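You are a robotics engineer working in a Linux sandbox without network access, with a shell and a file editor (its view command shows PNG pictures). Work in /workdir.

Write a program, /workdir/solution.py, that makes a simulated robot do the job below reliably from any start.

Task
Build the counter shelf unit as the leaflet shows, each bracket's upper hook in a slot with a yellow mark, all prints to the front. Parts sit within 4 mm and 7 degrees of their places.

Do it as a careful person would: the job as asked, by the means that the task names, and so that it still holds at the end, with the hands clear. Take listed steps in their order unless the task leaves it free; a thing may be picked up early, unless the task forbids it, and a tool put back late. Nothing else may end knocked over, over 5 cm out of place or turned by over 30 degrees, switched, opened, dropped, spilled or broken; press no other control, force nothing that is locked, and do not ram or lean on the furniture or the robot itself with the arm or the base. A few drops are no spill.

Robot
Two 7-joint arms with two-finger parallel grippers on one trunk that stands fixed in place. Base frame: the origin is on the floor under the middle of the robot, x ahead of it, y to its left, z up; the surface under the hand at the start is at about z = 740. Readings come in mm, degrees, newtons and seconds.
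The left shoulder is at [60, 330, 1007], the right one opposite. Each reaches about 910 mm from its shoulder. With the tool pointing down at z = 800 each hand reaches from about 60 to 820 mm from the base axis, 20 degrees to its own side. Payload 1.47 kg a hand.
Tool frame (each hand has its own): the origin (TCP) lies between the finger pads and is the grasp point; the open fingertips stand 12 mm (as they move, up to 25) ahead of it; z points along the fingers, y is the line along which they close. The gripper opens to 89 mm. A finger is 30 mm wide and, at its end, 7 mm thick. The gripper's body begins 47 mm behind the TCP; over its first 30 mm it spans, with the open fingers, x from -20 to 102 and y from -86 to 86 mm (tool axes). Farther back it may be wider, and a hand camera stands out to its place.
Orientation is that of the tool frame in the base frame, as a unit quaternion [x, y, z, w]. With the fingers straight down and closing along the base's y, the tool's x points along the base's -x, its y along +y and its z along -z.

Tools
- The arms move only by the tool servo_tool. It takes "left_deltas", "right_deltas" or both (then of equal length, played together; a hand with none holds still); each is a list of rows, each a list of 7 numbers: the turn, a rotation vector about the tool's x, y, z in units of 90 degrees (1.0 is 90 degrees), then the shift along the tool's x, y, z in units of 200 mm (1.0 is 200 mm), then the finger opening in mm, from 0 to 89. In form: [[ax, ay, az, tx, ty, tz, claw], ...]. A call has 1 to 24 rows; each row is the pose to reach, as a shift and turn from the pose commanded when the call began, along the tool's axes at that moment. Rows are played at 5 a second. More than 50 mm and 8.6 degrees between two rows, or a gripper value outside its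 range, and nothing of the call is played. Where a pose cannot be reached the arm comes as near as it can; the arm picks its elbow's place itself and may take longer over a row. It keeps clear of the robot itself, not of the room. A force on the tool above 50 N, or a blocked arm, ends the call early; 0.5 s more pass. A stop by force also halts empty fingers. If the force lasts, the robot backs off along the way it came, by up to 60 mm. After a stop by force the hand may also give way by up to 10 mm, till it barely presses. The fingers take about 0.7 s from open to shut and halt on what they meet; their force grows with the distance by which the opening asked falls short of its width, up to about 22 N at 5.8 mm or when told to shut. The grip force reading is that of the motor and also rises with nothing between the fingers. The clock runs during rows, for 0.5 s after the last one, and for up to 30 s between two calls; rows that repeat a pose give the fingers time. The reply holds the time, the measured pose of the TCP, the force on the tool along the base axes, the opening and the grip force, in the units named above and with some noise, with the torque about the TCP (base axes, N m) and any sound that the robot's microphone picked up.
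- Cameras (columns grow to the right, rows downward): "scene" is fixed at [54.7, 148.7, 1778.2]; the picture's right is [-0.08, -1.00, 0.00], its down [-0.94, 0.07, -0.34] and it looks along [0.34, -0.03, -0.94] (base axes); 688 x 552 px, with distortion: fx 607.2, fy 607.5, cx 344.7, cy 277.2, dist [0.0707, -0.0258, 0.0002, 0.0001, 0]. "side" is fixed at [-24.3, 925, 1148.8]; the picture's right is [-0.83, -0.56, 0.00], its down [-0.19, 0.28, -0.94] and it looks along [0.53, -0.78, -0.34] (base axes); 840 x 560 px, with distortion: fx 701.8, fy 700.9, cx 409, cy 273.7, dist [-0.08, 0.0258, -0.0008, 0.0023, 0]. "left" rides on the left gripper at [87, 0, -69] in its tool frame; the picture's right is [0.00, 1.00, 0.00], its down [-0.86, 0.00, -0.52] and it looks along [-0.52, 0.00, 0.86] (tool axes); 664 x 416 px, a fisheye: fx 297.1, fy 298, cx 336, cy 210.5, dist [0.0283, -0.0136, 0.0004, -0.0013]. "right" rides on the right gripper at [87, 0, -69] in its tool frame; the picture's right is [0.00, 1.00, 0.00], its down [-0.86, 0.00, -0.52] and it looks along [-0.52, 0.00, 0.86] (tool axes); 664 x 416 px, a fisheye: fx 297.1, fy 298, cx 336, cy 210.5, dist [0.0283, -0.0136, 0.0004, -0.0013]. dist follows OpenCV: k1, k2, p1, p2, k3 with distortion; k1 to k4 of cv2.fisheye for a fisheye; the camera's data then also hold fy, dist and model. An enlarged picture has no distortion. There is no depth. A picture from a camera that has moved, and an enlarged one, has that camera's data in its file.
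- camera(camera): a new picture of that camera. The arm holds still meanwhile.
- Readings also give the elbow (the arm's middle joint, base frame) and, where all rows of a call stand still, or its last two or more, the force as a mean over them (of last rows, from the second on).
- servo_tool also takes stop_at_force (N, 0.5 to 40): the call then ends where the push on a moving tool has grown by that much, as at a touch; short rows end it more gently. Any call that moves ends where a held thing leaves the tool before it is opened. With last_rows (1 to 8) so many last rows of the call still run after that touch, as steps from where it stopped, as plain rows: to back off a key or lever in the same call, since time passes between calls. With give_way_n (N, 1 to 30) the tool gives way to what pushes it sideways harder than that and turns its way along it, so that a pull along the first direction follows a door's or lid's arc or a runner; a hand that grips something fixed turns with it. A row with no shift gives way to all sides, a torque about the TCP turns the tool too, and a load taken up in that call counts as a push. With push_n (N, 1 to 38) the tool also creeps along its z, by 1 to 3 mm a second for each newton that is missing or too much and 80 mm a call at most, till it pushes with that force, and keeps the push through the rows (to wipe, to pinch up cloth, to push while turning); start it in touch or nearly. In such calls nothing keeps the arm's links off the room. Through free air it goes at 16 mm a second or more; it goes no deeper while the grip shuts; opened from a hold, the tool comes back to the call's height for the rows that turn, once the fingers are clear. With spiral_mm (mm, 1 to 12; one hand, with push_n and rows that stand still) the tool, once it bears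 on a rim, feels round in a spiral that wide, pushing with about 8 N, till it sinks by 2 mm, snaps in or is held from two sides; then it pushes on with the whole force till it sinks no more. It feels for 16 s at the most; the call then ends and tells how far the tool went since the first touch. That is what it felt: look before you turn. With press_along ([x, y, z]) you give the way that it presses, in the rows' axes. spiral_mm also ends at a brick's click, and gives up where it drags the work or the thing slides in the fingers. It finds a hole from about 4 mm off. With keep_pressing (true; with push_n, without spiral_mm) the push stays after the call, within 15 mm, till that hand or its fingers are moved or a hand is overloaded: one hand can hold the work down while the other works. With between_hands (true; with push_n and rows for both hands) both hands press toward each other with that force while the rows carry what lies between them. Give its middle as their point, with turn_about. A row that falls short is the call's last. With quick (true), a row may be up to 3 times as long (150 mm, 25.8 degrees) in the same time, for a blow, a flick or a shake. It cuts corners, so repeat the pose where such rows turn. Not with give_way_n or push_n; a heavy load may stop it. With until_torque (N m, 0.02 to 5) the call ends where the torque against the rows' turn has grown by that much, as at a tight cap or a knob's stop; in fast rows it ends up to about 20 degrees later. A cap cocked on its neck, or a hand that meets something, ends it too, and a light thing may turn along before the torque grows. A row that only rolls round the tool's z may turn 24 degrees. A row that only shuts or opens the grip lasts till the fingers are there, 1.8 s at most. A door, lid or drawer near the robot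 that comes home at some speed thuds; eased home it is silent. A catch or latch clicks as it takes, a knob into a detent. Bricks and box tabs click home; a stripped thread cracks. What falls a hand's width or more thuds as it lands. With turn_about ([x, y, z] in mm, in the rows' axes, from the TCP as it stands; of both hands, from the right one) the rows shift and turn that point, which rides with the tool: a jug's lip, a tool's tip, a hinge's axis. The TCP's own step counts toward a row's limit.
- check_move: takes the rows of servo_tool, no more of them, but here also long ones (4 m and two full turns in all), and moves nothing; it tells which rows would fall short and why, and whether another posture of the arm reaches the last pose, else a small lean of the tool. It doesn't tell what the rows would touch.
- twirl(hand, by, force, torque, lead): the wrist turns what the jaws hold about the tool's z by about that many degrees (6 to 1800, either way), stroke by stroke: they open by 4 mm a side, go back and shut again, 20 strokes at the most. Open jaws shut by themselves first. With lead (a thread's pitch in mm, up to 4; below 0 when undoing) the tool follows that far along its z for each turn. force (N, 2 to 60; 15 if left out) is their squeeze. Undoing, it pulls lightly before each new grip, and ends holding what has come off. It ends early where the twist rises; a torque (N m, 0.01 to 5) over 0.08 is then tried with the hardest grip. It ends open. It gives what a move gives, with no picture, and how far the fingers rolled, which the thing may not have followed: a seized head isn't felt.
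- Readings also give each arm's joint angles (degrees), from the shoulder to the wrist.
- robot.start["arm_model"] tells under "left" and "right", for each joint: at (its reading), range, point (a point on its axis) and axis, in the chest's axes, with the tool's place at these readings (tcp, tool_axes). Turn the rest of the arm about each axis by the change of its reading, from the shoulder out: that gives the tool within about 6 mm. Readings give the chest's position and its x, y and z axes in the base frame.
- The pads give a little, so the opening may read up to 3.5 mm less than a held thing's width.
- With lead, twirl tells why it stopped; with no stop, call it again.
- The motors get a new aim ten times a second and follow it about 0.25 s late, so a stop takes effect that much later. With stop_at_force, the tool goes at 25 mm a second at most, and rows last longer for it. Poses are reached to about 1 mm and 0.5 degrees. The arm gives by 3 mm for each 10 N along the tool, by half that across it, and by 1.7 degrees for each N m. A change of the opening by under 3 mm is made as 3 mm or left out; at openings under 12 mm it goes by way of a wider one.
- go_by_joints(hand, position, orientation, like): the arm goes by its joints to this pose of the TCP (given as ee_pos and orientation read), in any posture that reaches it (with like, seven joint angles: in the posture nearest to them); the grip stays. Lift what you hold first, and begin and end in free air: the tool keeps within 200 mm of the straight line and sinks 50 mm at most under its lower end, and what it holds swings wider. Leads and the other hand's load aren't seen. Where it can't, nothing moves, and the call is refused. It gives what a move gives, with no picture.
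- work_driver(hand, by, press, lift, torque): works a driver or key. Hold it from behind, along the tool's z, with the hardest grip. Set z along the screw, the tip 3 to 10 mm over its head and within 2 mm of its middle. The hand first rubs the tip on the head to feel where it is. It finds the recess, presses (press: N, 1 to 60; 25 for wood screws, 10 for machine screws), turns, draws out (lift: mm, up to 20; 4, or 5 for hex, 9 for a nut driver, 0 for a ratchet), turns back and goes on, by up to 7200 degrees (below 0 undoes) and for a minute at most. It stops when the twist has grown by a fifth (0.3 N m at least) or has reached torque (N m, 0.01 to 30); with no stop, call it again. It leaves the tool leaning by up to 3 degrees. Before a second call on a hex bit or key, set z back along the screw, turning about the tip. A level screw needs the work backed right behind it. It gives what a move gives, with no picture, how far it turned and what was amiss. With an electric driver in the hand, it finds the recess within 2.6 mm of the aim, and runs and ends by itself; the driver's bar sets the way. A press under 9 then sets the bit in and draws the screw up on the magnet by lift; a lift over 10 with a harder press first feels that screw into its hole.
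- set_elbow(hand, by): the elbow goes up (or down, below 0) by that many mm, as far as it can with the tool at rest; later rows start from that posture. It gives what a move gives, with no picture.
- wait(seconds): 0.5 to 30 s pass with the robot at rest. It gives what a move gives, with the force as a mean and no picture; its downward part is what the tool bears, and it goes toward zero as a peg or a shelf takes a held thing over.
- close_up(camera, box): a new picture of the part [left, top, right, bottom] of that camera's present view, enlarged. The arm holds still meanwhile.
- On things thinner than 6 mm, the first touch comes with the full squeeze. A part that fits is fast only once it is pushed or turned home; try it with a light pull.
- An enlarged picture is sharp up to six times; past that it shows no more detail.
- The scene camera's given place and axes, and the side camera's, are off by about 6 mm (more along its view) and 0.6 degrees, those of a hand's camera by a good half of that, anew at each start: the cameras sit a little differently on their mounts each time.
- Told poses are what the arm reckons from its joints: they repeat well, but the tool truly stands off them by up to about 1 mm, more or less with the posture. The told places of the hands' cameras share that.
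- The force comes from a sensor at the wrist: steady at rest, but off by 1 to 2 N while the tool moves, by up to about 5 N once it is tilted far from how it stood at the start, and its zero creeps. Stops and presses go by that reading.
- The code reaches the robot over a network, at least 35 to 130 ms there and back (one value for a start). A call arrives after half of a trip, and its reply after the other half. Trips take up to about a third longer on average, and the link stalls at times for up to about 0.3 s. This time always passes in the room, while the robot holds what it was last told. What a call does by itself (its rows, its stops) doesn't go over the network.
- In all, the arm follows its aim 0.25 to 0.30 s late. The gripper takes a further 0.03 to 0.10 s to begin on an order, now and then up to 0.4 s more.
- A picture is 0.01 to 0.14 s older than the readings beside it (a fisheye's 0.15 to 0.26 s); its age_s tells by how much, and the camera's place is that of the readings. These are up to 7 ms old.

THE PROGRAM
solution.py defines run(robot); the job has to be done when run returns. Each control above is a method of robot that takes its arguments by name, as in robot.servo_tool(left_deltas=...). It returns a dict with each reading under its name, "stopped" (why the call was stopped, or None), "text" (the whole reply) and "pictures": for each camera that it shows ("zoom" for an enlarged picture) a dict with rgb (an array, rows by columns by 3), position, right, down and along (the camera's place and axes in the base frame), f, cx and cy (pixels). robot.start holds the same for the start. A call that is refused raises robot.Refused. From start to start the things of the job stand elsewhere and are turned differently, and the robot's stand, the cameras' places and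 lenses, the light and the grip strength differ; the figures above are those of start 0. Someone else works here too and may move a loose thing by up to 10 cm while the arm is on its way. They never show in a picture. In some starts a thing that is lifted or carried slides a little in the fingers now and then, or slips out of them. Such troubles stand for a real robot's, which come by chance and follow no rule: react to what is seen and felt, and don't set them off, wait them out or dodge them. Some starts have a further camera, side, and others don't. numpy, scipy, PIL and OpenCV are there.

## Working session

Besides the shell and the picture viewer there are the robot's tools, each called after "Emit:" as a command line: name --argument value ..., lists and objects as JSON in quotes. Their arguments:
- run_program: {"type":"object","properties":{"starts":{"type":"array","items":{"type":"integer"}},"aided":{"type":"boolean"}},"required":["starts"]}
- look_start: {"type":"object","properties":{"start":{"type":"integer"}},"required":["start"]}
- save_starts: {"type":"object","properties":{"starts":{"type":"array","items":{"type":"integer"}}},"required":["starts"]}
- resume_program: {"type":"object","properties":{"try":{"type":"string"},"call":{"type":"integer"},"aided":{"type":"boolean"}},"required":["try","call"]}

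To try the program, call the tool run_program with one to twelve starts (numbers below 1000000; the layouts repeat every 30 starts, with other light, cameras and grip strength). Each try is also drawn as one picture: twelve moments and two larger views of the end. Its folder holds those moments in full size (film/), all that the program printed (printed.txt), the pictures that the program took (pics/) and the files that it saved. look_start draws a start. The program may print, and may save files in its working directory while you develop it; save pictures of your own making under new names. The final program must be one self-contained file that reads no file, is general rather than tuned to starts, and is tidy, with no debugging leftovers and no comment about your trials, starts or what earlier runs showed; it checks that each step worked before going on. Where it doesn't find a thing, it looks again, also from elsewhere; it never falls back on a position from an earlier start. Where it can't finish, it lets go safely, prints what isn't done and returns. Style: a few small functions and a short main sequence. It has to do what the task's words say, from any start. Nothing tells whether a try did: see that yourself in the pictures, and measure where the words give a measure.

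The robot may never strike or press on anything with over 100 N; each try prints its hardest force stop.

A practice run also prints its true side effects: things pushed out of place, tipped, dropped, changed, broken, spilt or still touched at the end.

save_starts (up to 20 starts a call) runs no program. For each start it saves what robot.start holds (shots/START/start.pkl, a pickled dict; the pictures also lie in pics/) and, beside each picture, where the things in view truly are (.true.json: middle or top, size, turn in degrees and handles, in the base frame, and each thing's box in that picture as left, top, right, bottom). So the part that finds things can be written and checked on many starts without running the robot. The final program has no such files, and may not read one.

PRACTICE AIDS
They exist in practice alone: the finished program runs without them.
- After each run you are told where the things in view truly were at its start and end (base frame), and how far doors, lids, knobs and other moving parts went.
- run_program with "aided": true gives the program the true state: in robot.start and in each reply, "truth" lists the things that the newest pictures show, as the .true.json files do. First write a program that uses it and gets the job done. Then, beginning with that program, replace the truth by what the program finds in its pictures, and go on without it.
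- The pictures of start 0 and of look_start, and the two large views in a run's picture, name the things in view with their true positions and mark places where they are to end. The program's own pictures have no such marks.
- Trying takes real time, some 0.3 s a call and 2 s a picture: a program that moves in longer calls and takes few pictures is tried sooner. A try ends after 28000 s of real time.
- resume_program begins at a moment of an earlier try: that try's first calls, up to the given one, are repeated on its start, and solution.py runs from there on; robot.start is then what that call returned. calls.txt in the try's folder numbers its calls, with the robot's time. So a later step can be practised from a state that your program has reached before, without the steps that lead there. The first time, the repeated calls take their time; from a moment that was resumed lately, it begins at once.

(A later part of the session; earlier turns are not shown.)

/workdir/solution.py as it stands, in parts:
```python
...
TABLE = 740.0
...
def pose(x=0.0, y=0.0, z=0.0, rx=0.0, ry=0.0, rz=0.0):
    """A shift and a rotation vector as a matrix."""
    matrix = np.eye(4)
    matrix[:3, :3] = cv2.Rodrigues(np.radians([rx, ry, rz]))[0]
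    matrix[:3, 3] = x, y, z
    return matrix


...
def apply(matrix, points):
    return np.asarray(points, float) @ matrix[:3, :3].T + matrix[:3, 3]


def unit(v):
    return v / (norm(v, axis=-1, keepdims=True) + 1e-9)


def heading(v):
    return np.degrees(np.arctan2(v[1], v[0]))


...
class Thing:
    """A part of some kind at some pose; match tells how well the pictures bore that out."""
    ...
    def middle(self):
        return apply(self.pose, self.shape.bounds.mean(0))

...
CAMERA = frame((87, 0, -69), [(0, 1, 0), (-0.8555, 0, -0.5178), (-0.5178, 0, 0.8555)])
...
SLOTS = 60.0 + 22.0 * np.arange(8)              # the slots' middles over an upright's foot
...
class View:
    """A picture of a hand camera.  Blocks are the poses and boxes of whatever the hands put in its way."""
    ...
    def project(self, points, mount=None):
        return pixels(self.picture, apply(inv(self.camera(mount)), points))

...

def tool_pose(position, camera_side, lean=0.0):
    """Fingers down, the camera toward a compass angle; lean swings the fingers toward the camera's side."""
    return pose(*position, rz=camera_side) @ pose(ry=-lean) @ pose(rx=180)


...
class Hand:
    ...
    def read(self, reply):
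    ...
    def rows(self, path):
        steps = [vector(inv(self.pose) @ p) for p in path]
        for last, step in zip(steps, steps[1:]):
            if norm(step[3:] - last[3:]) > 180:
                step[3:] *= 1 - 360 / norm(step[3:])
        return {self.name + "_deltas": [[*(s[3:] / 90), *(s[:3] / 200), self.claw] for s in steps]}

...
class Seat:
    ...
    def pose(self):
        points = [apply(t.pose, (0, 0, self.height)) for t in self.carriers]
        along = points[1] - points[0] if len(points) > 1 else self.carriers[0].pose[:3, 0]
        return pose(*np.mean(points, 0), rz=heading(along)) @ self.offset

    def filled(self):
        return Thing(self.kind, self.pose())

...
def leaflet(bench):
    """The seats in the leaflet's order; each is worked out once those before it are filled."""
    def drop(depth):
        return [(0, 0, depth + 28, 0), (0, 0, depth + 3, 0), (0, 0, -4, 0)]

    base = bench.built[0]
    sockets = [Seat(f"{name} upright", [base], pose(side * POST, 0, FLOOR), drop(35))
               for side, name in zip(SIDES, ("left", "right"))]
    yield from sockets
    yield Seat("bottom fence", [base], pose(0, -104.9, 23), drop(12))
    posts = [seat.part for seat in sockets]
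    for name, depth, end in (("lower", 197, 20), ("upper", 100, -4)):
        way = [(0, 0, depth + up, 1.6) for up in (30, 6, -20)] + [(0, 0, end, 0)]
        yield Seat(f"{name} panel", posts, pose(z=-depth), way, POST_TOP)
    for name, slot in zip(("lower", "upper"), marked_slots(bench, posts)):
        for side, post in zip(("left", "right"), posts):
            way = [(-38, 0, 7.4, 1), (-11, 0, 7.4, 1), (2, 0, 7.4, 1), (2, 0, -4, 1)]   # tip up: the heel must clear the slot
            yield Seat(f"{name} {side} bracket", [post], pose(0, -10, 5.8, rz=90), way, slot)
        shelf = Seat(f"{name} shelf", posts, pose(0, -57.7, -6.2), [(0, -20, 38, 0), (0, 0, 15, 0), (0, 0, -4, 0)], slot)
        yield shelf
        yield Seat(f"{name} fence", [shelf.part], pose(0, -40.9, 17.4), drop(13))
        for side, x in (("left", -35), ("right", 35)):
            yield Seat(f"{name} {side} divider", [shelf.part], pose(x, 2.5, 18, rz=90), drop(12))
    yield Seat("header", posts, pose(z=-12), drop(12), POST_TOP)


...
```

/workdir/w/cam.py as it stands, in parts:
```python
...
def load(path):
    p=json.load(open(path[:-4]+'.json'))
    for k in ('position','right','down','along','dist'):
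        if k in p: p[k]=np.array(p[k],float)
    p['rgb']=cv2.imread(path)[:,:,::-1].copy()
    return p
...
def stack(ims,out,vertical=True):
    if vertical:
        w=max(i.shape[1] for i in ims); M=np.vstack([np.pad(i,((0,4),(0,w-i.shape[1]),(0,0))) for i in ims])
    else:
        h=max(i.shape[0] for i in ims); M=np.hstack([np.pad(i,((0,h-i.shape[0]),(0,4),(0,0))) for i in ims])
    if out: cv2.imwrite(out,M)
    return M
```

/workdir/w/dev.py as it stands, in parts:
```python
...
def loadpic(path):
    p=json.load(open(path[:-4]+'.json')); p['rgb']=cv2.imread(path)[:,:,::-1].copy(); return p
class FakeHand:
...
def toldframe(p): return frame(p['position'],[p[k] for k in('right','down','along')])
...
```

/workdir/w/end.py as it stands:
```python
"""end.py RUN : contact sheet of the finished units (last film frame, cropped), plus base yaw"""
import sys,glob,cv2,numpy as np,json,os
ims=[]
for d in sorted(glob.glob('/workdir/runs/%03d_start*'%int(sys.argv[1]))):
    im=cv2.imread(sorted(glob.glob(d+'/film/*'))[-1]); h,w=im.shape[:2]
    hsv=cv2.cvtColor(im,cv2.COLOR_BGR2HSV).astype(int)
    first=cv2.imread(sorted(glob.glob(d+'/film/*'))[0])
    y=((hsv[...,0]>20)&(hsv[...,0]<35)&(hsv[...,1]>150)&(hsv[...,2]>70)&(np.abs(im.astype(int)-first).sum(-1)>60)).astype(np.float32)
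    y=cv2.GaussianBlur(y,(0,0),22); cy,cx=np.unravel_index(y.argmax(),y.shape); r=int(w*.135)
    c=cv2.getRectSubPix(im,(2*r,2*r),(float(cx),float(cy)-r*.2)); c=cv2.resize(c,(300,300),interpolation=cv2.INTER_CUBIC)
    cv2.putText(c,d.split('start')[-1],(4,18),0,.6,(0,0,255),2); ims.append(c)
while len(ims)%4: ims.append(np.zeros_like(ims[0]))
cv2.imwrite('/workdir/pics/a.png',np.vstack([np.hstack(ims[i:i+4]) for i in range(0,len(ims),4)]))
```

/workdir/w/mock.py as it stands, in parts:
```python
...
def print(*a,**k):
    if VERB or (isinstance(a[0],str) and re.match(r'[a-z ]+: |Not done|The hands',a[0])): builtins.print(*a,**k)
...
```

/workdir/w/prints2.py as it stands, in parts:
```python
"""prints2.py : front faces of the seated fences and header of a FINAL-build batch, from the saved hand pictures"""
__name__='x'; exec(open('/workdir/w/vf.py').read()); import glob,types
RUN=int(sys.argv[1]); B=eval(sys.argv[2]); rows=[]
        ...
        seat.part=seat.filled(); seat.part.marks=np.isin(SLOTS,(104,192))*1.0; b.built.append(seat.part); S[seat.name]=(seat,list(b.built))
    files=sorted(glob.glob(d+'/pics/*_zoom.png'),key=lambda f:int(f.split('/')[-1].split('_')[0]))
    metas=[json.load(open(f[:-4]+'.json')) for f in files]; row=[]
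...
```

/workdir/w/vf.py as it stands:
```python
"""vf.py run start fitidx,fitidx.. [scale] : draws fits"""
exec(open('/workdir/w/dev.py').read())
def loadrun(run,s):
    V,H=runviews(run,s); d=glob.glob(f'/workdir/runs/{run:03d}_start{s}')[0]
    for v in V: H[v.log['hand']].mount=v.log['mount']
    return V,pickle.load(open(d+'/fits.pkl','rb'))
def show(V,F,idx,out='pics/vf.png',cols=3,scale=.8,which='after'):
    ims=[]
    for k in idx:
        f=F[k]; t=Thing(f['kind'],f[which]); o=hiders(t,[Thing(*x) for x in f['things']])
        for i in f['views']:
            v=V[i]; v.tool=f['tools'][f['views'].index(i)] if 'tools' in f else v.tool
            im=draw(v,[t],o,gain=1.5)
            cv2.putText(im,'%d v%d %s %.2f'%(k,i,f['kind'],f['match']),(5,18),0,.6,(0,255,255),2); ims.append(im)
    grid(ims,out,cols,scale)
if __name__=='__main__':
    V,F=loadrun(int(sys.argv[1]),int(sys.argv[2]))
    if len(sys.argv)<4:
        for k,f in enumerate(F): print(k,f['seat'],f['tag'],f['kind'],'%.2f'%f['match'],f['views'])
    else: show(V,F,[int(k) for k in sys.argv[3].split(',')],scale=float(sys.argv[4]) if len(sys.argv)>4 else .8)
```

Emit:
run_program --starts '[316,317,318,319,320,321,322,323,324,325,328]'

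```text
start 316: the program ran to its end; ended at 2163 s after 1470 calls; force stops 0; side effects: none; picture: runs/050_start316/film.png
truly, at the start (base frame, mm): shelf base middle [501.0, 161.0, 761.0], turned -102.0 degrees; slotted upright middle [628.0, 126.0, 856.0], turned -157.0 degrees; back panel middle [418.0, -97.0, 794.0], turned -90.0 degrees; slotted upright middle [708.0, -189.0, 856.0], turned 149.0 degrees; back panel middle [473.0, -97.0, 794.0], turned -90.0 degrees; shelf bracket middle [304.0, 246.0, 765.0], turned -87.0 degrees; shelf divider middle [315.0, 278.0, 764.0], turned 3.0 degrees; shelf bracket middle [307.0, 184.0, 765.0], turned -87.0 degrees; shelf divider middle [318.0, 216.0, 764.0], turned 3.0 degrees; metal shelf middle [315.0, 448.0, 757.0], turned -91.0 degrees; price fence middle [322.0, -97.0, 761.0], turned -90.0 degrees; shelf bracket middle [310.0, 122.0, 765.0], turned -87.0 degrees; shelf divider middle [321.0, 154.0, 764.0], turned 3.0 degrees; shelf bracket middle [313.0, 60.0, 765.0], turned -87.0 degrees; shelf divider middle [324.0, 93.0, 764.0], turned 3.0 degrees; metal shelf middle [443.0, 447.0, 757.0], turned -90.0 degrees
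truly, at the end (base frame, mm): shelf base middle [501.0, 161.0, 761.0], turned -102.0 degrees; slotted upright middle [569.0, 254.0, 864.0], turned -102.0 degrees; back panel middle [547.0, 150.0, 831.0], turned 78.0 degrees; slotted upright middle [525.0, 48.0, 864.0], turned -102.0 degrees; back panel middle [546.0, 151.0, 928.0], turned 78.0 degrees; shelf bracket middle [520.0, 265.0, 924.0], turned -102.0 degrees; shelf divider middle [486.0, 128.0, 971.0], turned -12.0 degrees; shelf bracket middle [476.0, 59.0, 924.0], turned -102.0 degrees; shelf divider middle [487.0, 129.0, 883.0], turned -12.0 degrees; metal shelf middle [490.0, 163.0, 950.0], turned -102.0 degrees; price fence middle [445.0, 173.0, 778.0], turned -102.0 degrees; shelf bracket middle [476.0, 59.0, 836.0], turned -102.0 degrees; shelf divider middle [501.0, 197.0, 883.0], turned 168.0 degrees; shelf bracket middle [521.0, 264.0, 836.0], turned -102.0 degrees; shelf divider middle [501.0, 197.0, 971.0], turned 168.0 degrees; metal shelf middle [491.0, 163.0, 862.0], turned -102.0 degrees
The shelf unit is built.

start 317: the program ran to its end; ended at 2270 s after 1486 calls; force stops 0; side effects: none; picture: runs/050_start317/film.png
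truly, at the start (base frame, mm): shelf base middle [504.0, 121.0, 761.0], turned -85.0 degrees; slotted upright middle [652.0, 34.0, 856.0], turned 180.0 degrees; back panel middle [406.0, -142.0, 794.0], turned -90.0 degrees; slotted upright middle [597.0, -49.0, 856.0], turned 101.0 degrees; back panel middle [461.0, -142.0, 794.0], turned -90.0 degrees; shelf bracket middle [293.0, 217.0, 765.0], turned -91.0 degrees; shelf divider middle [306.0, 249.0, 764.0], turned -1.0 degrees; shelf bracket middle [292.0, 155.0, 765.0], turned -91.0 degrees; shelf divider middle [305.0, 187.0, 764.0], turned -1.0 degrees; metal shelf middle [329.0, 410.0, 757.0], turned -93.0 degrees; price fence middle [311.0, -141.0, 761.0], turned -90.0 degrees; shelf bracket middle [291.0, 93.0, 765.0], turned -91.0 degrees; shelf divider middle [305.0, 125.0, 764.0], turned -1.0 degrees; shelf bracket middle [290.0, 31.0, 765.0], turned -91.0 degrees; shelf divider middle [304.0, 63.0, 764.0], turned -1.0 degrees; metal shelf middle [505.0, 389.0, 757.0], turned -70.0 degrees
truly, at the end (base frame, mm): shelf base middle [504.0, 121.0, 761.0], turned -85.0 degrees; slotted upright middle [560.0, 21.0, 864.0], turned -85.0 degrees; back panel middle [549.0, 125.0, 928.0], turned -85.0 degrees; slotted upright middle [541.0, 230.0, 864.0], turned -85.0 degrees; back panel middle [551.0, 125.0, 831.0], turned -85.0 degrees; shelf bracket middle [510.0, 16.0, 924.0], turned -85.0 degrees; shelf divider middle [499.0, 86.0, 883.0], turned -175.0 degrees; shelf bracket middle [511.0, 17.0, 836.0], turned -85.0 degrees; shelf divider middle [493.0, 155.0, 883.0], turned 5.0 degrees; metal shelf middle [493.0, 120.0, 950.0], turned -84.0 degrees; price fence middle [452.0, 116.0, 965.0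], turned -84.0 degrees; shelf bracket middle [492.0, 226.0, 836.0], turned -85.0 degrees; shelf divider middle [499.0, 85.0, 971.0], turned -174.0 degrees; shelf bracket middle [491.0, 225.0, 924.0], turned -85.0 degrees; shelf divider middle [493.0, 156.0, 971.0], turned -174.0 degrees; metal shelf middle [493.0, 121.0, 862.0], turned -85.0 degrees
The shelf unit is built.

start 318: the program ran to its end; ended at 2252 s after 1522 calls; force stops 0; side effects: none; picture: runs/050_start318/film.png
truly, at the start (base frame, mm): shelf base middle [585.0, 178.0, 761.0], turned -35.0 degrees; slotted upright middle [707.0, -36.0, 856.0], turned -58.0 degrees; back panel middle [468.0, -97.0, 794.0], turned -90.0 degrees; slotted upright middle [658.0, -36.0, 856.0], turned 114.0 degrees; back panel middle [523.0, -97.0, 794.0], turned -90.0 degrees; shelf bracket middle [343.0, 236.0, 765.0], turned -86.0 degrees; shelf divider middle [354.0, 268.0, 764.0], turned 4.0 degrees; shelf bracket middle [347.0, 174.0, 765.0], turned -86.0 degrees; shelf divider middle [358.0, 206.0, 764.0], turned 4.0 degrees; metal shelf middle [364.0, 439.0, 757.0], turned -88.0 degrees; price fence middle [372.0, -97.0, 761.0], turned -90.0 degrees; shelf bracket middle [351.0, 112.0, 765.0], turned -86.0 degrees; shelf divider middle [362.0, 144.0, 764.0], turned 4.0 degrees; shelf bracket middle [355.0, 50.0, 765.0], turned -86.0 degrees; shelf divider middle [366.0, 83.0, 764.0], turned 4.0 degrees; metal shelf middle [486.0, 439.0, 757.0], turned -86.0 degrees
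truly, at the end (base frame, mm): shelf base middle [585.0, 178.0, 761.0], turned -35.0 degrees; slotted upright middle [698.0, 156.0, 864.0], turned -35.0 degrees; back panel middle [612.0, 215.0, 928.0], turned 145.0 degrees; slotted upright middle [526.0, 277.0, 864.0], turned -35.0 degrees; back panel middle [613.0, 216.0, 831.0], turned -35.0 degrees; shelf bracket middle [669.0, 115.0, 924.0], turned -35.0 degrees; shelf divider middle [552.0, 191.0, 971.0], turned 55.0 degrees; shelf bracket middle [498.0, 236.0, 836.0], turned -35.0 degrees; shelf divider middle [608.0, 151.0, 971.0], turned -125.0 degrees; metal shelf middle [579.0, 168.0, 950.0], turned -35.0 degrees; price fence middle [552.0, 131.0, 778.0], turned -35.0 degrees; shelf bracket middle [670.0, 115.0, 836.0], turned -35.0 degrees; shelf divider middle [609.0, 151.0, 883.0], turned -125.0 degrees; shelf bracket middle [498.0, 235.0, 924.0], turned -35.0 degrees; shelf divider middle [552.0, 191.0, 883.0], turned -125.0 degrees; metal shelf middle [579.0, 169.0, 862.0], turned -35.0 degrees
The shelf unit is built.

start 319: the program ran to its end; ended at 2247 s after 1499 calls; force stops 0; side effects: none; picture: runs/050_start319/film.png
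truly, at the start (base frame, mm): shelf base middle [525.0, 107.0, 761.0], turned -82.0 degrees; slotted upright middle [622.0, -103.0, 856.0], turned 127.0 degrees; back panel middle [407.0, -153.0, 794.0], turned -88.0 degrees; slotted upright middle [642.0, 31.0, 856.0], turned -5.0 degrees; back panel middle [462.0, -152.0, 794.0], turned -88.0 degrees; shelf bracket middle [303.0, 221.0, 765.0], turned -91.0 degrees; shelf divider middle [316.0, 252.0, 764.0], turned -1.0 degrees; shelf bracket middle [301.0, 159.0, 765.0], turned -91.0 degrees; shelf divider middle [315.0, 190.0, 764.0], turned -1.0 degrees; metal shelf middle [304.0, 405.0, 757.0], turned -86.0 degrees; price fence middle [312.0, -156.0, 761.0], turned -88.0 degrees; shelf bracket middle [300.0, 97.0, 765.0], turned -91.0 degrees; shelf divider middle [313.0, 129.0, 764.0], turned -1.0 degrees; shelf bracket middle [298.0, 35.0, 765.0], turned -91.0 degrees; shelf divider middle [312.0, 67.0, 764.0], turned -1.0 degrees; metal shelf middle [465.0, 377.0, 757.0], turned -93.0 degrees
truly, at the end (base frame, mm): shelf base middle [525.0, 107.0, 761.0], turned -82.0 degrees; slotted upright middle [586.0, 10.0, 864.0], turned -82.0 degrees; back panel middle [571.0, 113.0, 928.0], turned -82.0 degrees; slotted upright middle [558.0, 218.0, 864.0], turned -82.0 degrees; back panel middle [573.0, 113.0, 831.0], turned -83.0 degrees; shelf bracket middle [536.0, 3.0, 924.0], turned -82.0 degrees; shelf divider middle [522.0, 72.0, 971.0], turned -172.0 degrees; shelf bracket middle [537.0, 3.0, 836.0], turned -83.0 degrees; shelf divider middle [523.0, 72.0, 883.0], turned 8.0 degrees; metal shelf middle [515.0, 106.0, 950.0], turned -82.0 degrees; price fence middle [469.0, 100.0, 778.0], turned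 -83.0 degrees; shelf bracket middle [509.0, 211.0, 836.0], turned -82.0 degrees; shelf divider middle [515.0, 142.0, 883.0], turned -172.0 degrees; shelf bracket middle [508.0, 211.0, 924.0], turned -82.0 degrees; shelf divider middle [513.0, 141.0, 971.0], turned -172.0 degrees; metal shelf middle [516.0, 107.0, 862.0], turned -82.0 degrees
The shelf unit is built.

start 320: the program ran to its end; ended at 2383 s after 1590 calls; force stops 0; side effects: none; picture: runs/050_start320/film.png
truly, at the start (base frame, mm): shelf base middle [478.0, 123.0, 761.0], turned -86.0 degrees; slotted upright middle [595.0, 160.0, 856.0], turned -81.0 degrees; back panel middle [419.0, -145.0, 794.0], turned -90.0 degrees; slotted upright middle [697.0, -152.0, 856.0], turned 149.0 degrees; back panel middle [474.0, -145.0, 794.0], turned -90.0 degrees; shelf bracket middle [299.0, 208.0, 765.0], turned -86.0 degrees; shelf divider middle [309.0, 241.0, 764.0], turned 4.0 degrees; shelf bracket middle [303.0, 147.0, 765.0], turned -86.0 degrees; shelf divider middle [314.0, 179.0, 764.0], turned 4.0 degrees; metal shelf middle [310.0, 403.0, 757.0], turned -95.0 degrees; price fence middle [323.0, -145.0, 761.0], turned -90.0 degrees; shelf bracket middle [308.0, 85.0, 765.0], turned -86.0 degrees; shelf divider middle [318.0, 117.0, 764.0], turned 4.0 degrees; shelf bracket middle [312.0, 23.0, 765.0], turned -86.0 degrees; shelf divider middle [323.0, 55.0, 764.0], turned 4.0 degrees; metal shelf middle [455.0, 403.0, 757.0], turned -92.0 degrees
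truly, at the end (base frame, mm): shelf base middle [478.0, 123.0, 761.0], turned -86.0 degrees; slotted upright middle [517.0, 231.0, 864.0], turned -86.0 degrees; back panel middle [526.0, 125.0, 831.0], turned 94.0 degrees; slotted upright middle [533.0, 21.0, 864.0], turned -86.0 degrees; back panel middle [524.0, 125.0, 928.0], turned 94.0 degrees; shelf bracket middle [483.0, 17.0, 924.0], turned -86.0 degrees; shelf divider middle [470.0, 158.0, 883.0], turned 4.0 degrees; shelf bracket middle [468.0, 227.0, 836.0], turned -86.0 degrees; shelf divider middle [474.0, 87.0, 971.0], turned -176.0 degrees; metal shelf middle [467.0, 122.0, 950.0], turned -86.0 degrees; price fence middle [422.0, 118.0, 778.0], turned -86.0 degrees; shelf bracket middle [484.0, 18.0, 836.0], turned -86.0 degrees; shelf divider middle [474.0, 89.0, 883.0], turned 4.0 degrees; shelf bracket middle [467.0, 227.0, 924.0], turned -85.0 degrees; shelf divider middle [468.0, 157.0, 971.0], turned -176.0 degrees; metal shelf middle [469.0, 123.0, 862.0], turned -86.0 degrees
The shelf unit is built.

start 321: the program ran to its end; ended at 2332 s after 1574 calls; force stops 0; side effects: none; picture: runs/050_start321/film.png
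truly, at the start (base frame, mm): shelf base middle [535.0, 103.0, 761.0], turned -179.0 degrees; slotted upright middle [625.0, -118.0, 856.0], turned 95.0 degrees; back panel middle [421.0, -187.0, 794.0], turned -86.0 degrees; slotted upright middle [562.0, -35.0, 856.0], turned 76.0 degrees; back panel middle [475.0, -183.0, 794.0], turned -86.0 degrees; shelf bracket middle [295.0, 171.0, 765.0], turned -91.0 degrees; shelf divider middle [309.0, 203.0, 764.0], turned -1.0 degrees; shelf bracket middle [294.0, 109.0, 765.0], turned -91.0 degrees; shelf divider middle [308.0, 141.0, 764.0], turned -1.0 degrees; metal shelf middle [313.0, 356.0, 757.0], turned -91.0 degrees; price fence middle [325.0, -195.0, 761.0], turned -86.0 degrees; shelf bracket middle [293.0, 47.0, 765.0], turned -91.0 degrees; shelf divider middle [306.0, 79.0, 764.0], turned -1.0 degrees; shelf bracket middle [291.0, -15.0, 765.0], turned -91.0 degrees; shelf divider middle [305.0, 17.0, 764.0], turned -1.0 degrees; metal shelf middle [430.0, 356.0, 757.0], turned -86.0 degrees
truly, at the end (base frame, mm): shelf base middle [535.0, 103.0, 761.0], turned -179.0 degrees; slotted upright middle [431.0, 54.0, 864.0], turned -179.0 degrees; back panel middle [536.0, 56.0, 831.0], turned 1.0 degrees; slotted upright middle [641.0, 59.0, 864.0], turned -179.0 degrees; back panel middle [535.0, 57.0, 928.0], turned 2.0 degrees; shelf bracket middle [430.0, 104.0, 924.0], turned -179.0 degrees; shelf divider middle [571.0, 112.0, 883.0], turned 91.0 degrees; shelf bracket middle [429.0, 103.0, 836.0], turned -179.0 degrees; shelf divider middle [501.0, 112.0, 971.0], turned -89.0 degrees; metal shelf middle [536.0, 116.0, 950.0], turned -179.0 degrees; price fence middle [533.0, 160.0, 778.0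], turned -179.0 degrees; shelf bracket middle [640.0, 109.0, 924.0], turned -179.0 degrees; shelf divider middle [500.0, 111.0, 883.0], turned 91.0 degrees; shelf bracket middle [640.0, 108.0, 836.0], turned -179.0 degrees; shelf divider middle [571.0, 114.0, 971.0], turned 91.0 degrees; metal shelf middle [536.0, 114.0, 862.0], turned -179.0 degrees
The shelf unit is built.

start 322: the program ran to its end; ended at 2201 s after 1493 calls; force stops 0; side effects: none; picture: runs/050_start322/film.png
truly, at the start (base frame, mm): shelf base middle [544.0, 214.0, 761.0], turned 62.0 degrees; slotted upright middle [659.0, 12.0, 856.0], turned -73.0 degrees; back panel middle [417.0, -47.0, 794.0], turned -90.0 degrees; slotted upright middle [602.0, -58.0, 856.0], turned 133.0 degrees; back panel middle [472.0, -47.0, 794.0], turned -90.0 degrees; shelf bracket middle [294.0, 295.0, 765.0], turned -86.0 degrees; shelf divider middle [305.0, 327.0, 764.0], turned 4.0 degrees; shelf bracket middle [298.0, 233.0, 765.0], turned -86.0 degrees; shelf divider middle [309.0, 266.0, 764.0], turned 4.0 degrees; metal shelf middle [309.0, 486.0, 757.0], turned -82.0 degrees; price fence middle [322.0, -47.0, 761.0], turned -90.0 degrees; shelf bracket middle [302.0, 171.0, 765.0], turned -86.0 degrees; shelf divider middle [313.0, 204.0, 764.0], turned 4.0 degrees; shelf bracket middle [306.0, 110.0, 765.0], turned -86.0 degrees; shelf divider middle [317.0, 142.0, 764.0], turned 4.0 degrees; metal shelf middle [463.0, 508.0, 757.0], turned -89.0 degrees
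truly, at the end (base frame, mm): shelf base middle [544.0, 214.0, 761.0], turned 62.0 degrees; slotted upright middle [551.0, 329.0, 864.0], turned 62.0 degrees; back panel middle [503.0, 236.0, 928.0], turned -118.0 degrees; slotted upright middle [453.0, 143.0, 864.0], turned 62.0 degrees; back panel middle [502.0, 237.0, 831.0], turned -118.0 degrees; shelf bracket middle [595.0, 305.0, 924.0], turned 62.0 degrees; shelf divider middle [535.0, 180.0, 883.0], turned -28.0 degrees; shelf bracket middle [498.0, 120.0, 924.0], turned 62.0 degrees; shelf divider middle [567.0, 241.0, 883.0], turned -28.0 degrees; metal shelf middle [554.0, 209.0, 950.0], turned 62.0 degrees; price fence middle [594.0, 187.0, 778.0], turned 62.0 degrees; shelf bracket middle [497.0, 121.0, 836.0], turned 62.0 degrees; shelf divider middle [535.0, 179.0, 971.0], turned -28.0 degrees; shelf bracket middle [595.0, 306.0, 836.0], turned 62.0 degrees; shelf divider middle [567.0, 241.0, 971.0], turned 152.0 degrees; metal shelf middle [554.0, 209.0, 862.0], turned 62.0 degrees
The shelf unit is built.

start 323: the program ran to its end; ended at 2545 s after 1797 calls; force stops 0; side effects: none; picture: runs/050_start323/film.png
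truly, at the start (base frame, mm): shelf base middle [610.0, 66.0, 761.0], turned -76.0 degrees; slotted upright middle [818.0, -182.0, 856.0], turned 105.0 degrees; back panel middle [480.0, -200.0, 794.0], turned -91.0 degrees; slotted upright middle [737.0, -195.0, 856.0], turned 48.0 degrees; back panel middle [535.0, -201.0, 794.0], turned -91.0 degrees; shelf bracket middle [389.0, 135.0, 765.0], turned -101.0 degrees; shelf divider middle [408.0, 163.0, 764.0], turned -11.0 degrees; shelf bracket middle [377.0, 74.0, 765.0], turned -101.0 degrees; shelf divider middle [396.0, 103.0, 764.0], turned -11.0 degrees; metal shelf middle [356.0, 335.0, 757.0], turned -82.0 degrees; price fence middle [385.0, -199.0, 761.0], turned -91.0 degrees; shelf bracket middle [365.0, 13.0, 765.0], turned -101.0 degrees; shelf divider middle [384.0, 42.0, 764.0], turned -11.0 degrees; shelf bracket middle [353.0, -47.0, 765.0], turned -101.0 degrees; shelf divider middle [372.0, -19.0, 764.0], turned -11.0 degrees; metal shelf middle [484.0, 342.0, 757.0], turned -92.0 degrees
truly, at the end (base frame, mm): shelf base middle [610.0, 66.0, 761.0], turned -76.0 degrees; slotted upright middle [682.0, -25.0, 864.0], turned -76.0 degrees; back panel middle [656.0, 76.0, 831.0], turned -76.0 degrees; slotted upright middle [630.0, 179.0, 864.0], turned -76.0 degrees; back panel middle [655.0, 77.0, 928.0], turned -76.0 degrees; shelf bracket middle [582.0, 166.0, 836.0], turned -76.0 degrees; shelf divider middle [609.0, 30.0, 971.0], turned -166.0 degrees; shelf bracket middle [634.0, -37.0, 836.0], turned -76.0 degrees; shelf divider middle [593.0, 97.0, 971.0], turned -166.0 degrees; metal shelf middle [601.0, 63.0, 862.0], turned -76.0 degrees; price fence middle [559.0, 52.0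, 964.0], turned -76.0 degrees; shelf bracket middle [633.0, -37.0, 924.0], turned -76.0 degrees; shelf divider middle [612.0, 31.0, 883.0], turned -166.0 degrees; shelf bracket middle [581.0, 167.0, 924.0], turned -76.0 degrees; shelf divider middle [595.0, 99.0, 883.0], turned -166.0 degrees; metal shelf middle [599.0, 62.0, 950.0], turned -76.0 degrees
lower fence: the fence slipped from the fingers
upper right divider: the divider slipped from the fingers
The shelf unit is built.

start 324: the program ran to its end; ended at 2308 s after 1588 calls; force stops 0; side effects: none; picture: runs/050_start324/film.png
truly, at the start (base frame, mm): shelf base middle [516.0, 164.0, 761.0], turned -89.0 degrees; slotted upright middle [616.0, 24.0, 856.0], turned 94.0 degrees; back panel middle [407.0, -102.0, 794.0], turned -89.0 degrees; slotted upright middle [605.0, -116.0, 856.0], turned -97.0 degrees; back panel middle [462.0, -101.0, 794.0], turned -89.0 degrees; shelf bracket middle [324.0, 242.0, 765.0], turned -85.0 degrees; shelf divider middle [334.0, 274.0, 764.0], turned 5.0 degrees; shelf bracket middle [330.0, 180.0, 765.0], turned -85.0 degrees; shelf divider middle [340.0, 212.0, 764.0], turned 5.0 degrees; metal shelf middle [284.0, 450.0, 757.0], turned -91.0 degrees; price fence middle [311.0, -104.0, 761.0], turned -89.0 degrees; shelf bracket middle [336.0, 118.0, 765.0], turned -85.0 degrees; shelf divider middle [346.0, 151.0, 764.0], turned 5.0 degrees; shelf bracket middle [341.0, 56.0, 765.0], turned -85.0 degrees; shelf divider middle [351.0, 89.0, 764.0], turned 5.0 degrees; metal shelf middle [406.0, 433.0, 757.0], turned -83.0 degrees
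truly, at the end (base frame, mm): shelf base middle [516.0, 164.0, 761.0], turned -89.0 degrees; slotted upright middle [562.0, 270.0, 864.0], turned -89.0 degrees; back panel middle [563.0, 166.0, 831.0], turned 91.0 degrees; slotted upright middle [564.0, 60.0, 864.0], turned -89.0 degrees; back panel middle [562.0, 165.0, 928.0], turned -89.0 degrees; shelf bracket middle [511.0, 270.0, 924.0], turned -89.0 degrees; shelf divider middle [507.0, 129.0, 971.0], turned -179.0 degrees; shelf bracket middle [514.0, 59.0, 924.0], turned -89.0 degrees; shelf divider middle [509.0, 129.0, 883.0], turned 0.0 degrees; metal shelf middle [506.0, 165.0, 862.0], turned -90.0 degrees; price fence middle [459.0, 164.0, 778.0], turned -89.0 degrees; shelf bracket middle [512.0, 270.0, 836.0], turned -89.0 degrees; shelf divider middle [506.0, 200.0, 971.0], turned -179.0 degrees; shelf bracket middle [515.0, 60.0, 836.0], turned -89.0 degrees; shelf divider middle [509.0, 200.0, 883.0], turned -179.0 degrees; metal shelf middle [504.0, 164.0, 950.0], turned -89.0 degrees
The shelf unit is built.

start 325: the program ran to its end; ended at 2392 s after 1571 calls; force stops 0; side effects: none; picture: runs/050_start325/film.png
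truly, at the start (base frame, mm): shelf base middle [589.0, 150.0, 761.0], turned -179.0 degrees; slotted upright middle [593.0, 13.0, 856.0], turned -143.0 degrees; back panel middle [481.0, -143.0, 794.0], turned -92.0 degrees; slotted upright middle [740.0, -150.0, 856.0], turned 110.0 degrees; back panel middle [536.0, -145.0, 794.0], turned -92.0 degrees; shelf bracket middle [344.0, 215.0, 765.0], turned -83.0 degrees; shelf divider middle [354.0, 248.0, 764.0], turned 7.0 degrees; shelf bracket middle [351.0, 153.0, 765.0], turned -83.0 degrees; shelf divider middle [361.0, 186.0, 764.0], turned 7.0 degrees; metal shelf middle [379.0, 400.0, 757.0], turned -90.0 degrees; price fence middle [386.0, -139.0, 761.0], turned -92.0 degrees; shelf bracket middle [359.0, 92.0, 765.0], turned -83.0 degrees; shelf divider middle [368.0, 125.0, 764.0], turned 7.0 degrees; shelf bracket middle [366.0, 30.0, 765.0], turned -83.0 degrees; shelf divider middle [375.0, 63.0, 764.0], turned 7.0 degrees; metal shelf middle [507.0, 404.0, 757.0], turned -95.0 degrees
truly, at the end (base frame, mm): shelf base middle [589.0, 150.0, 761.0], turned -179.0 degrees; slotted upright middle [695.0, 104.0, 864.0], turned -179.0 degrees; back panel middle [589.0, 102.0, 831.0], turned 1.0 degrees; slotted upright middle [484.0, 102.0, 864.0], turned -179.0 degrees; back panel middle [589.0, 104.0, 928.0], turned 1.0 degrees; shelf bracket middle [484.0, 152.0, 924.0], turned -180.0 degrees; shelf divider middle [625.0, 157.0, 883.0], turned 91.0 degrees; shelf bracket middle [694.0, 154.0, 924.0], turned -179.0 degrees; shelf divider middle [624.0, 159.0, 971.0], turned 91.0 degrees; metal shelf middle [589.0, 161.0, 950.0], turned -179.0 degrees; price fence middle [589.0, 207.0, 778.0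], turned -179.0 degrees; shelf bracket middle [484.0, 151.0, 836.0], turned -179.0 degrees; shelf divider middle [553.0, 157.0, 971.0], turned -89.0 degrees; shelf bracket middle [693.0, 153.0, 836.0], turned -179.0 degrees; shelf divider middle [554.0, 157.0, 883.0], turned -89.0 degrees; metal shelf middle [589.0, 160.0, 862.0], turned -179.0 degrees
upper fence: the fence slipped from the fingers
The shelf unit is built.

start 328: the program ran to its end; ended at 2215 s after 1588 calls; force stops 0; side effects: none; picture: runs/050_start328/film.png
truly, at the start (base frame, mm): shelf base middle [710.0, 114.0, 761.0], turned -83.0 degrees; slotted upright middle [827.0, 130.0, 856.0], turned -97.0 degrees; back panel middle [617.0, -147.0, 794.0], turned -90.0 degrees; slotted upright middle [854.0, -179.0, 856.0], turned -32.0 degrees; back panel middle [672.0, -147.0, 794.0], turned -90.0 degrees; shelf bracket middle [501.0, 212.0, 765.0], turned -88.0 degrees; shelf divider middle [513.0, 244.0, 764.0], turned 2.0 degrees; shelf bracket middle [503.0, 150.0, 765.0], turned -88.0 degrees; shelf divider middle [515.0, 182.0, 764.0], turned 2.0 degrees; metal shelf middle [507.0, 406.0, 757.0], turned -89.0 degrees; price fence middle [522.0, -147.0, 761.0], turned -90.0 degrees; shelf bracket middle [506.0, 88.0, 765.0], turned -88.0 degrees; shelf divider middle [518.0, 120.0, 764.0], turned 2.0 degrees; shelf bracket middle [508.0, 26.0, 765.0], turned -88.0 degrees; shelf divider middle [520.0, 58.0, 764.0], turned 2.0 degrees; metal shelf middle [668.0, 397.0, 757.0], turned -94.0 degrees
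truly, at the end (base frame, mm): shelf base middle [661.0, 131.0, 761.0], turned -85.0 degrees; slotted upright middle [717.0, 31.0, 864.0], turned -85.0 degrees; back panel middle [708.0, 136.0, 831.0], turned -85.0 degrees; slotted upright middle [697.0, 240.0, 864.0], turned -85.0 degrees; back panel middle [706.0, 135.0, 928.0], turned -84.0 degrees; shelf bracket middle [667.0, 27.0, 924.0], turned -85.0 degrees; shelf divider middle [657.0, 94.0, 971.0], turned 5.0 degrees; shelf bracket middle [668.0, 26.0, 836.0], turned -85.0 degrees; shelf divider middle [650.0, 164.0, 971.0], turned -175.0 degrees; metal shelf middle [650.0, 129.0, 950.0], turned -85.0 degrees; price fence middle [610.0, 125.0, 877.0], turned -85.0 degrees; shelf bracket middle [647.0, 235.0, 924.0], turned -85.0 degrees; shelf divider middle [657.0, 94.0, 883.0], turned -175.0 degrees; shelf bracket middle [648.0, 235.0, 836.0], turned -84.0 degrees; shelf divider middle [651.0, 164.0, 883.0], turned -175.0 degrees; metal shelf middle [651.0, 129.0, 862.0], turned -85.0 degrees
The shelf unit is built.
```

```bash
cd /workdir; python3 w/end.py 50; cp pics/a.png pics/end50.png
cat > /tmp/p4.py <<'EOF'
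__name__='x'; exec(open('/workdir/w/vf.py').read()); import glob,types
B={316:(501,161,-102),317:(504,121,-85),318:(585,178,-35),319:(525,107,-82),320:(478,123,-86),321:(535,103,-179),322:(544,214,62),323:(610,66,-76),324:(516,164,-89),325:(589,150,-179),328:(661,131,-85)}; rows=[]
for s,(x,y,yaw) in B.items():
    d=f'/workdir/runs/050_start{s}'
    base=Thing('base',pose(x,y,TABLE,rz=yaw)@pose(0,47,0))
    b=types.SimpleNamespace(built=[base]); S={}
    for seat in leaflet(b):
        seat.part=seat.filled(); seat.part.marks=np.isin(SLOTS,(104,192))*1.0; b.built.append(seat.part); S[seat.name]=seat
    num=lambda f:int(f.split('/')[-1].split('_')[0])
    files=sorted(glob.glob(d+'/pics/*_zoom.png'),key=num); N=num(files[-1]); row=[]
    for name,(lo,hi) in {'bottom fence':(0.17,0.45),'lower fence':(0.5,0.76),'upper fence':(0.76,1),'header':(0.975,1)}.items():
        t=S[name].part; (x0,y0,z0),(x1,y1,z1)=t.shape.boxes[0] if name=='header' else t.shape.bounds
        X,Z=np.meshgrid(np.linspace(x0-6,x1+6,296),np.linspace(z1+6,z0-6,66)); P=np.stack([X,0*X+y0,Z],-1).reshape(-1,3); c=[(0,0,np.zeros((66,296,3)))]
        for f in files:
            if not lo*N<=num(f)<=hi*N: continue
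            m=json.load(open(f[:-4]+'.json')); ray=apply(inv(t.pose),np.array(m['position']))-t.shape.bounds.mean(0); facing=-unit(ray)[1]
            if facing<0.05: continue
            p=loadpic(f); v=View(p,FakeHand(),toldframe(p)@inv(CAMERA),[])
            uv=v.project(apply(t.pose,P)).reshape(66,296,2).astype(np.float32)
            im=cv2.remap(np.ascontiguousarray(p['rgb'][...,2::-1]),uv[...,0],uv[...,1],cv2.INTER_LINEAR).astype(float)
            tint=(im[...,1]>1.3*im[...,2]) if name=='header' else (im[...,2]>1.6*im[...,0])&(im[...,1]>1.5*im[...,0])
            whole=(im.sum(-1)>0).mean()
            if tint.mean()>0.1: c.append((facing**.5/norm(ray)*min(tint.mean(),.4)*whole**4,num(f),np.clip(im*200/np.percentile(im,95),0,255)))
        q,n,im=max(c,key=lambda c:c[0]); tile=np.zeros((70,300,3),np.uint8); tile[2:68,2:298]=im; cv2.putText(tile,str(n),(2,66),0,.38,(255,0,255),1); row.append(tile)
    lab=np.zeros((70,44,3),np.uint8); cv2.putText(lab,str(s),(2,40),0,.55,(0,255,255),1); rows.append(np.hstack([lab]+row))
cv2.imwrite('/workdir/pics/prints50.png',np.vstack(rows))
EOF
OMP_NUM_THREADS=1 python3 /tmp/p4.py
cat > /tmp/m50.py <<'EOF'
__name__='x'; exec(open('/workdir/w/vf.py').read()); import types
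T={316:"-102|u 569 254 864 -102;p 547 150 831 78;u 525 48 864 -102;p 546 151 928 78;b 520 265 924 -102;d 486 128 971 -12;b 476 59 924 -102;d 487 129 883 -12;s 490 163 950 -102;f 445 173 778 -102;b 476 59 836 -102;d 501 197 883 168;b 521 264 836 -102;d 501 197 971 168;s 491 163 862 -102",
317:"-85|u 560 21 864 -85;p 549 125 928 -85;u 541 230 864 -85;p 551 125 831 -85;b 510 16 924 -85;d 499 86 883 -175;b 511 17 836 -85;d 493 155 883 5;s 493 120 950 -84;f 452 116 965 -84;b 492 226 836 -85;d 499 85 971 -174;b 491 225 924 -85;d 493 156 971 -174;s 493 121 862 -85",
318:"-35|u 698 156 864 -35;p 612 215 928 145;u 526 277 864 -35;p 613 216 831 -35;b 669 115 924 -35;d 552 191 971 55;b 498 236 836 -35;d 608 151 971 -125;s 579 168 950 -35;f 552 131 778 -35;b 670 115 836 -35;d 609 151 883 -125;b 498 235 924 -35;d 552 191 883 -125;s 579 169 862 -35",
319:"-82|u 586 10 864 -82;p 571 113 928 -82;u 558 218 864 -82;p 573 113 831 -83;b 536 3 924 -82;d 522 72 971 -172;b 537 3 836 -83;d 523 72 883 8;s 515 106 950 -82;f 469 100 778 -83;b 509 211 836 -82;d 515 142 883 -172;b 508 211 924 -82;d 513 141 971 -172;s 516 107 862 -82",
320:"-86|u 517 231 864 -86;p 526 125 831 94;u 533 21 864 -86;p 524 125 928 94;b 483 17 924 -86;d 470 158 883 4;b 468 227 836 -86;d 474 87 971 -176;s 467 122 950 -86;f 422 118 778 -86;b 484 18 836 -86;d 474 89 883 4;b 467 227 924 -85;d 468 157 971 -176;s 469 123 862 -86",
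321:"-179|u 431 54 864 -179;p 536 56 831 1;u 641 59 864 -179;p 535 57 928 2;b 430 104 924 -179;d 571 112 883 91;b 429 103 836 -179;d 501 112 971 -89;s 536 116 950 -179;f 533 160 778 -179;b 640 109 924 -179;d 500 111 883 91;b 640 108 836 -179;d 571 114 971 91;s 536 114 862 -179",
322:"62|u 551 329 864 62;p 503 236 928 -118;u 453 143 864 62;p 502 237 831 -118;b 595 305 924 62;d 535 180 883 -28;b 498 120 924 62;d 567 241 883 -28;s 554 209 950 62;f 594 187 778 62;b 497 121 836 62;d 535 179 971 -28;b 595 306 836 62;d 567 241 971 152;s 554 209 862 62",
323:"-76|u 682 -25 864 -76;p 656 76 831 -76;u 630 179 864 -76;p 655 77 928 -76;b 582 166 836 -76;d 609 30 971 -166;b 634 -37 836 -76;d 593 97 971 -166;s 601 63 862 -76;f 559 52 964 -76;b 633 -37 924 -76;d 612 31 883 -166;b 581 167 924 -76;d 595 99 883 -166;s 599 62 950 -76",
324:"-89|u 562 270 864 -89;p 563 166 831 91;u 564 60 864 -89;p 562 165 928 -89;b 511 270 924 -89;d 507 129 971 -179;b 514 59 924 -89;d 509 129 883 0;s 506 165 862 -90;f 459 164 778 -89;b 512 270 836 -89;d 506 200 971 -179;b 515 60 836 -89;d 509 200 883 -179;s 504 164 950 -89",
325:"-179|u 695 104 864 -179;p 589 102 831 1;u 484 102 864 -179;p 589 104 928 1;b 484 152 924 -180;d 625 157 883 91;b 694 154 924 -179;d 624 159 971 91;s 589 161 950 -179;f 589 207 778 -179;b 484 151 836 -179;d 553 157 971 -89;b 693 153 836 -179;d 554 157 883 -89;s 589 160 862 -179",
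328:"-85|u 717 31 864 -85;p 708 136 831 -85;u 697 240 864 -85;p 706 135 928 -84;b 667 27 924 -85;d 657 94 971 5;b 668 26 836 -85;d 650 164 971 -175;s 650 129 950 -85;f 610 125 877 -85;b 647 235 924 -85;d 657 94 883 -175;b 648 235 836 -84;d 651 164 883 -175;s 651 129 862 -85"}
for s,txt in T.items():
    yaw,rest=txt.split('|'); yaw=float(yaw)
    E=[(e.split()[0],np.array(e.split()[1:],float)) for e in rest.split(';')]
    U=np.array([v for k,v in E if k=='u']); al=U[1,:2]-U[0,:2]; a=yaw+((np.degrees(np.arctan2(al[1],al[0]))-yaw+90)%180-90)
    b=types.SimpleNamespace(built=[Thing('base',pose(*U[:,:2].mean(0),TABLE,rz=a))]); R=[]
    for seat in leaflet(b):
        seat.part=seat.filled(); seat.part.marks=np.isin(SLOTS,(104,192))*1.0; b.built.append(seat.part)
    for k,v in E:
        t=min((t for t in b.built[1:] if t.kind[0]==k),key=lambda t:norm(t.middle()-v[:3])); per=180 if k in 'pd' else 360
        R.append((norm(v[:3]-t.middle()),abs((v[3]+90*(k=='b')-heading(t.pose[:3,0])+per/2)%per-per/2)))
    print(s,np.max(R,0))
EOF
python3 /tmp/m50.py; cmp solution.py runs/050_start316/solution.py && md5sum solution.py
```

```text
316 [1.67 0.06]
317 [1.66 0.81]
318 [1.88 0.13]
319 [2.6  0.67]
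320 [3.1  0.64]
321 [2.42 0.64]
322 [1.65 0.22]
323 [2.72 0.3 ]
324 [2.03 0.55]
325 [2.01 0.54]
328 [2.65 0.53]
1912c3bb95e4175731b711c639bb5e83  solution.py
```

View /workdir/pics/prints50.png

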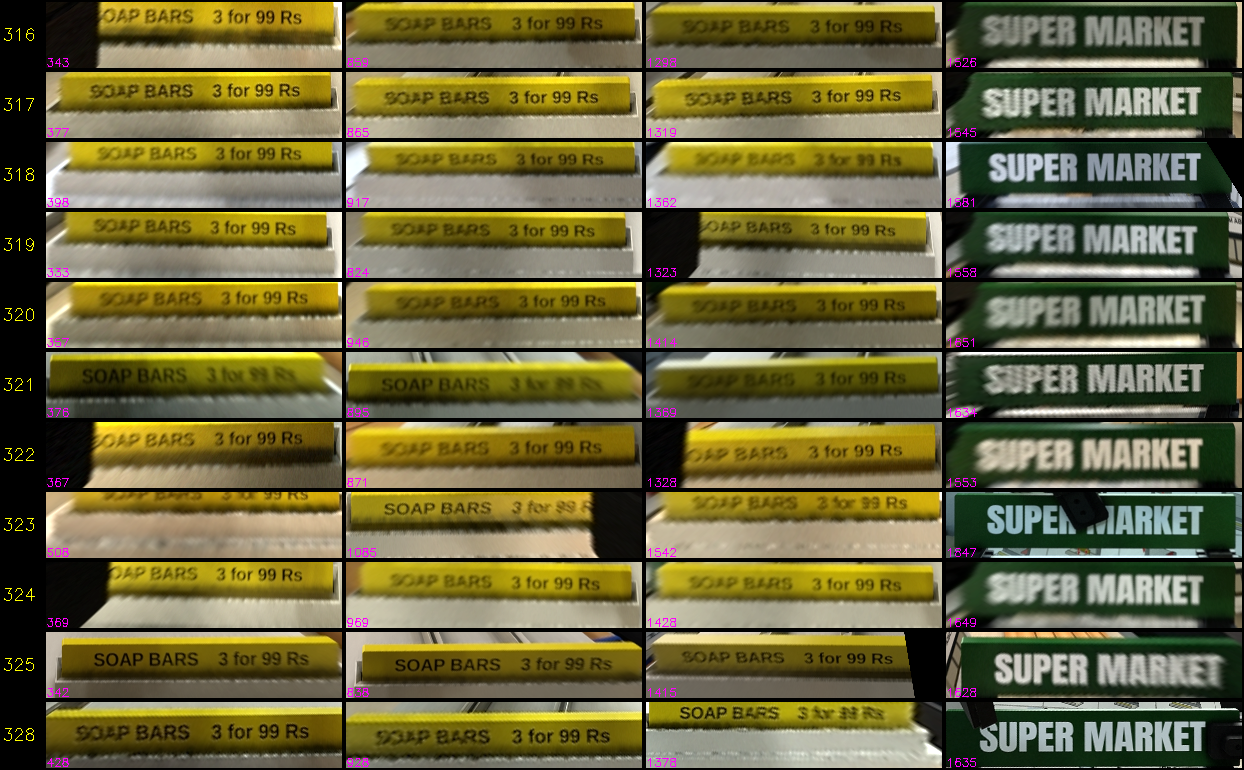

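View /workdir/pics/end50.png

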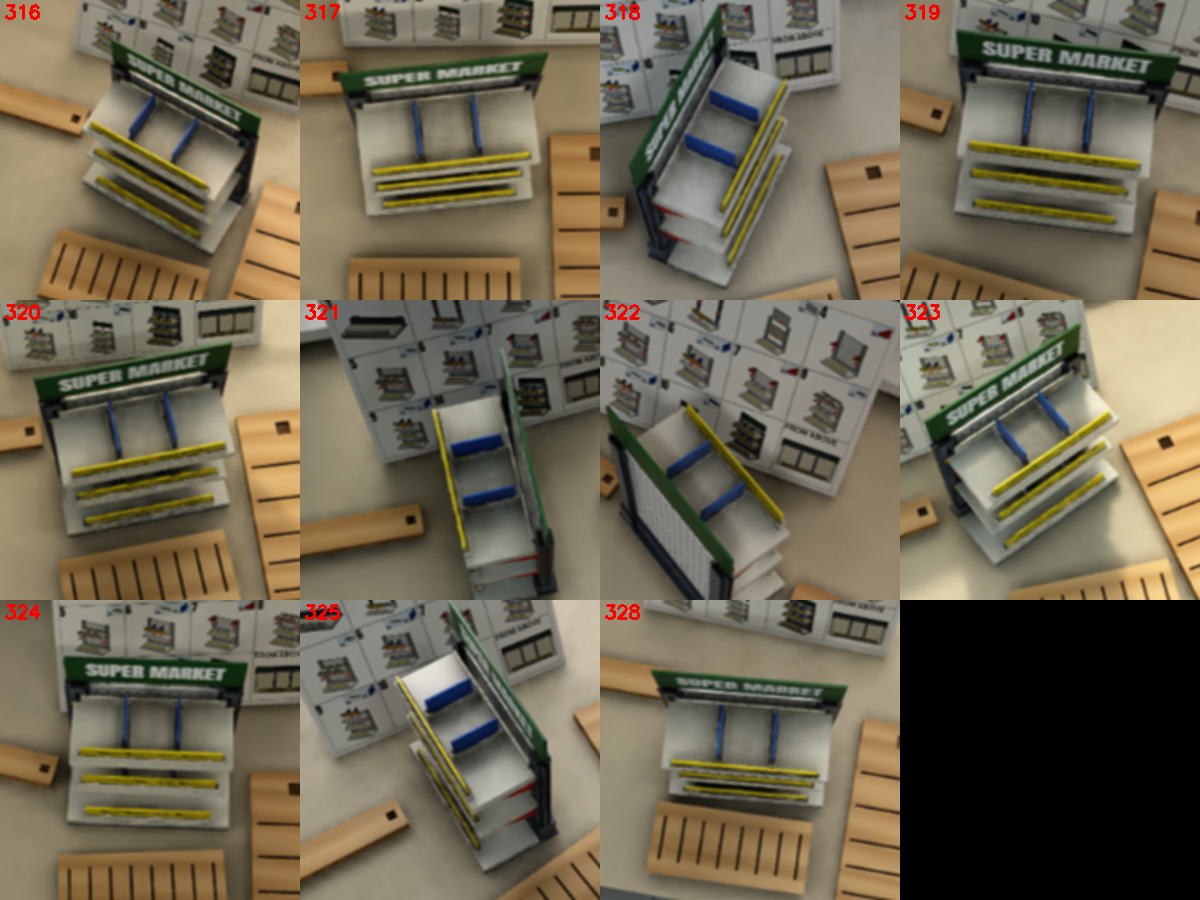

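```bash
cd /workdir && md5sum solution.py old/final_050.py && python3 -m py_compile solution.py && echo compiles && wc -l solution.py
```

```text
1912c3bb95e4175731b711c639bb5e83  solution.py
1912c3bb95e4175731b711c639bb5e83  old/final_050.py
compiles
2082 solution.py
```

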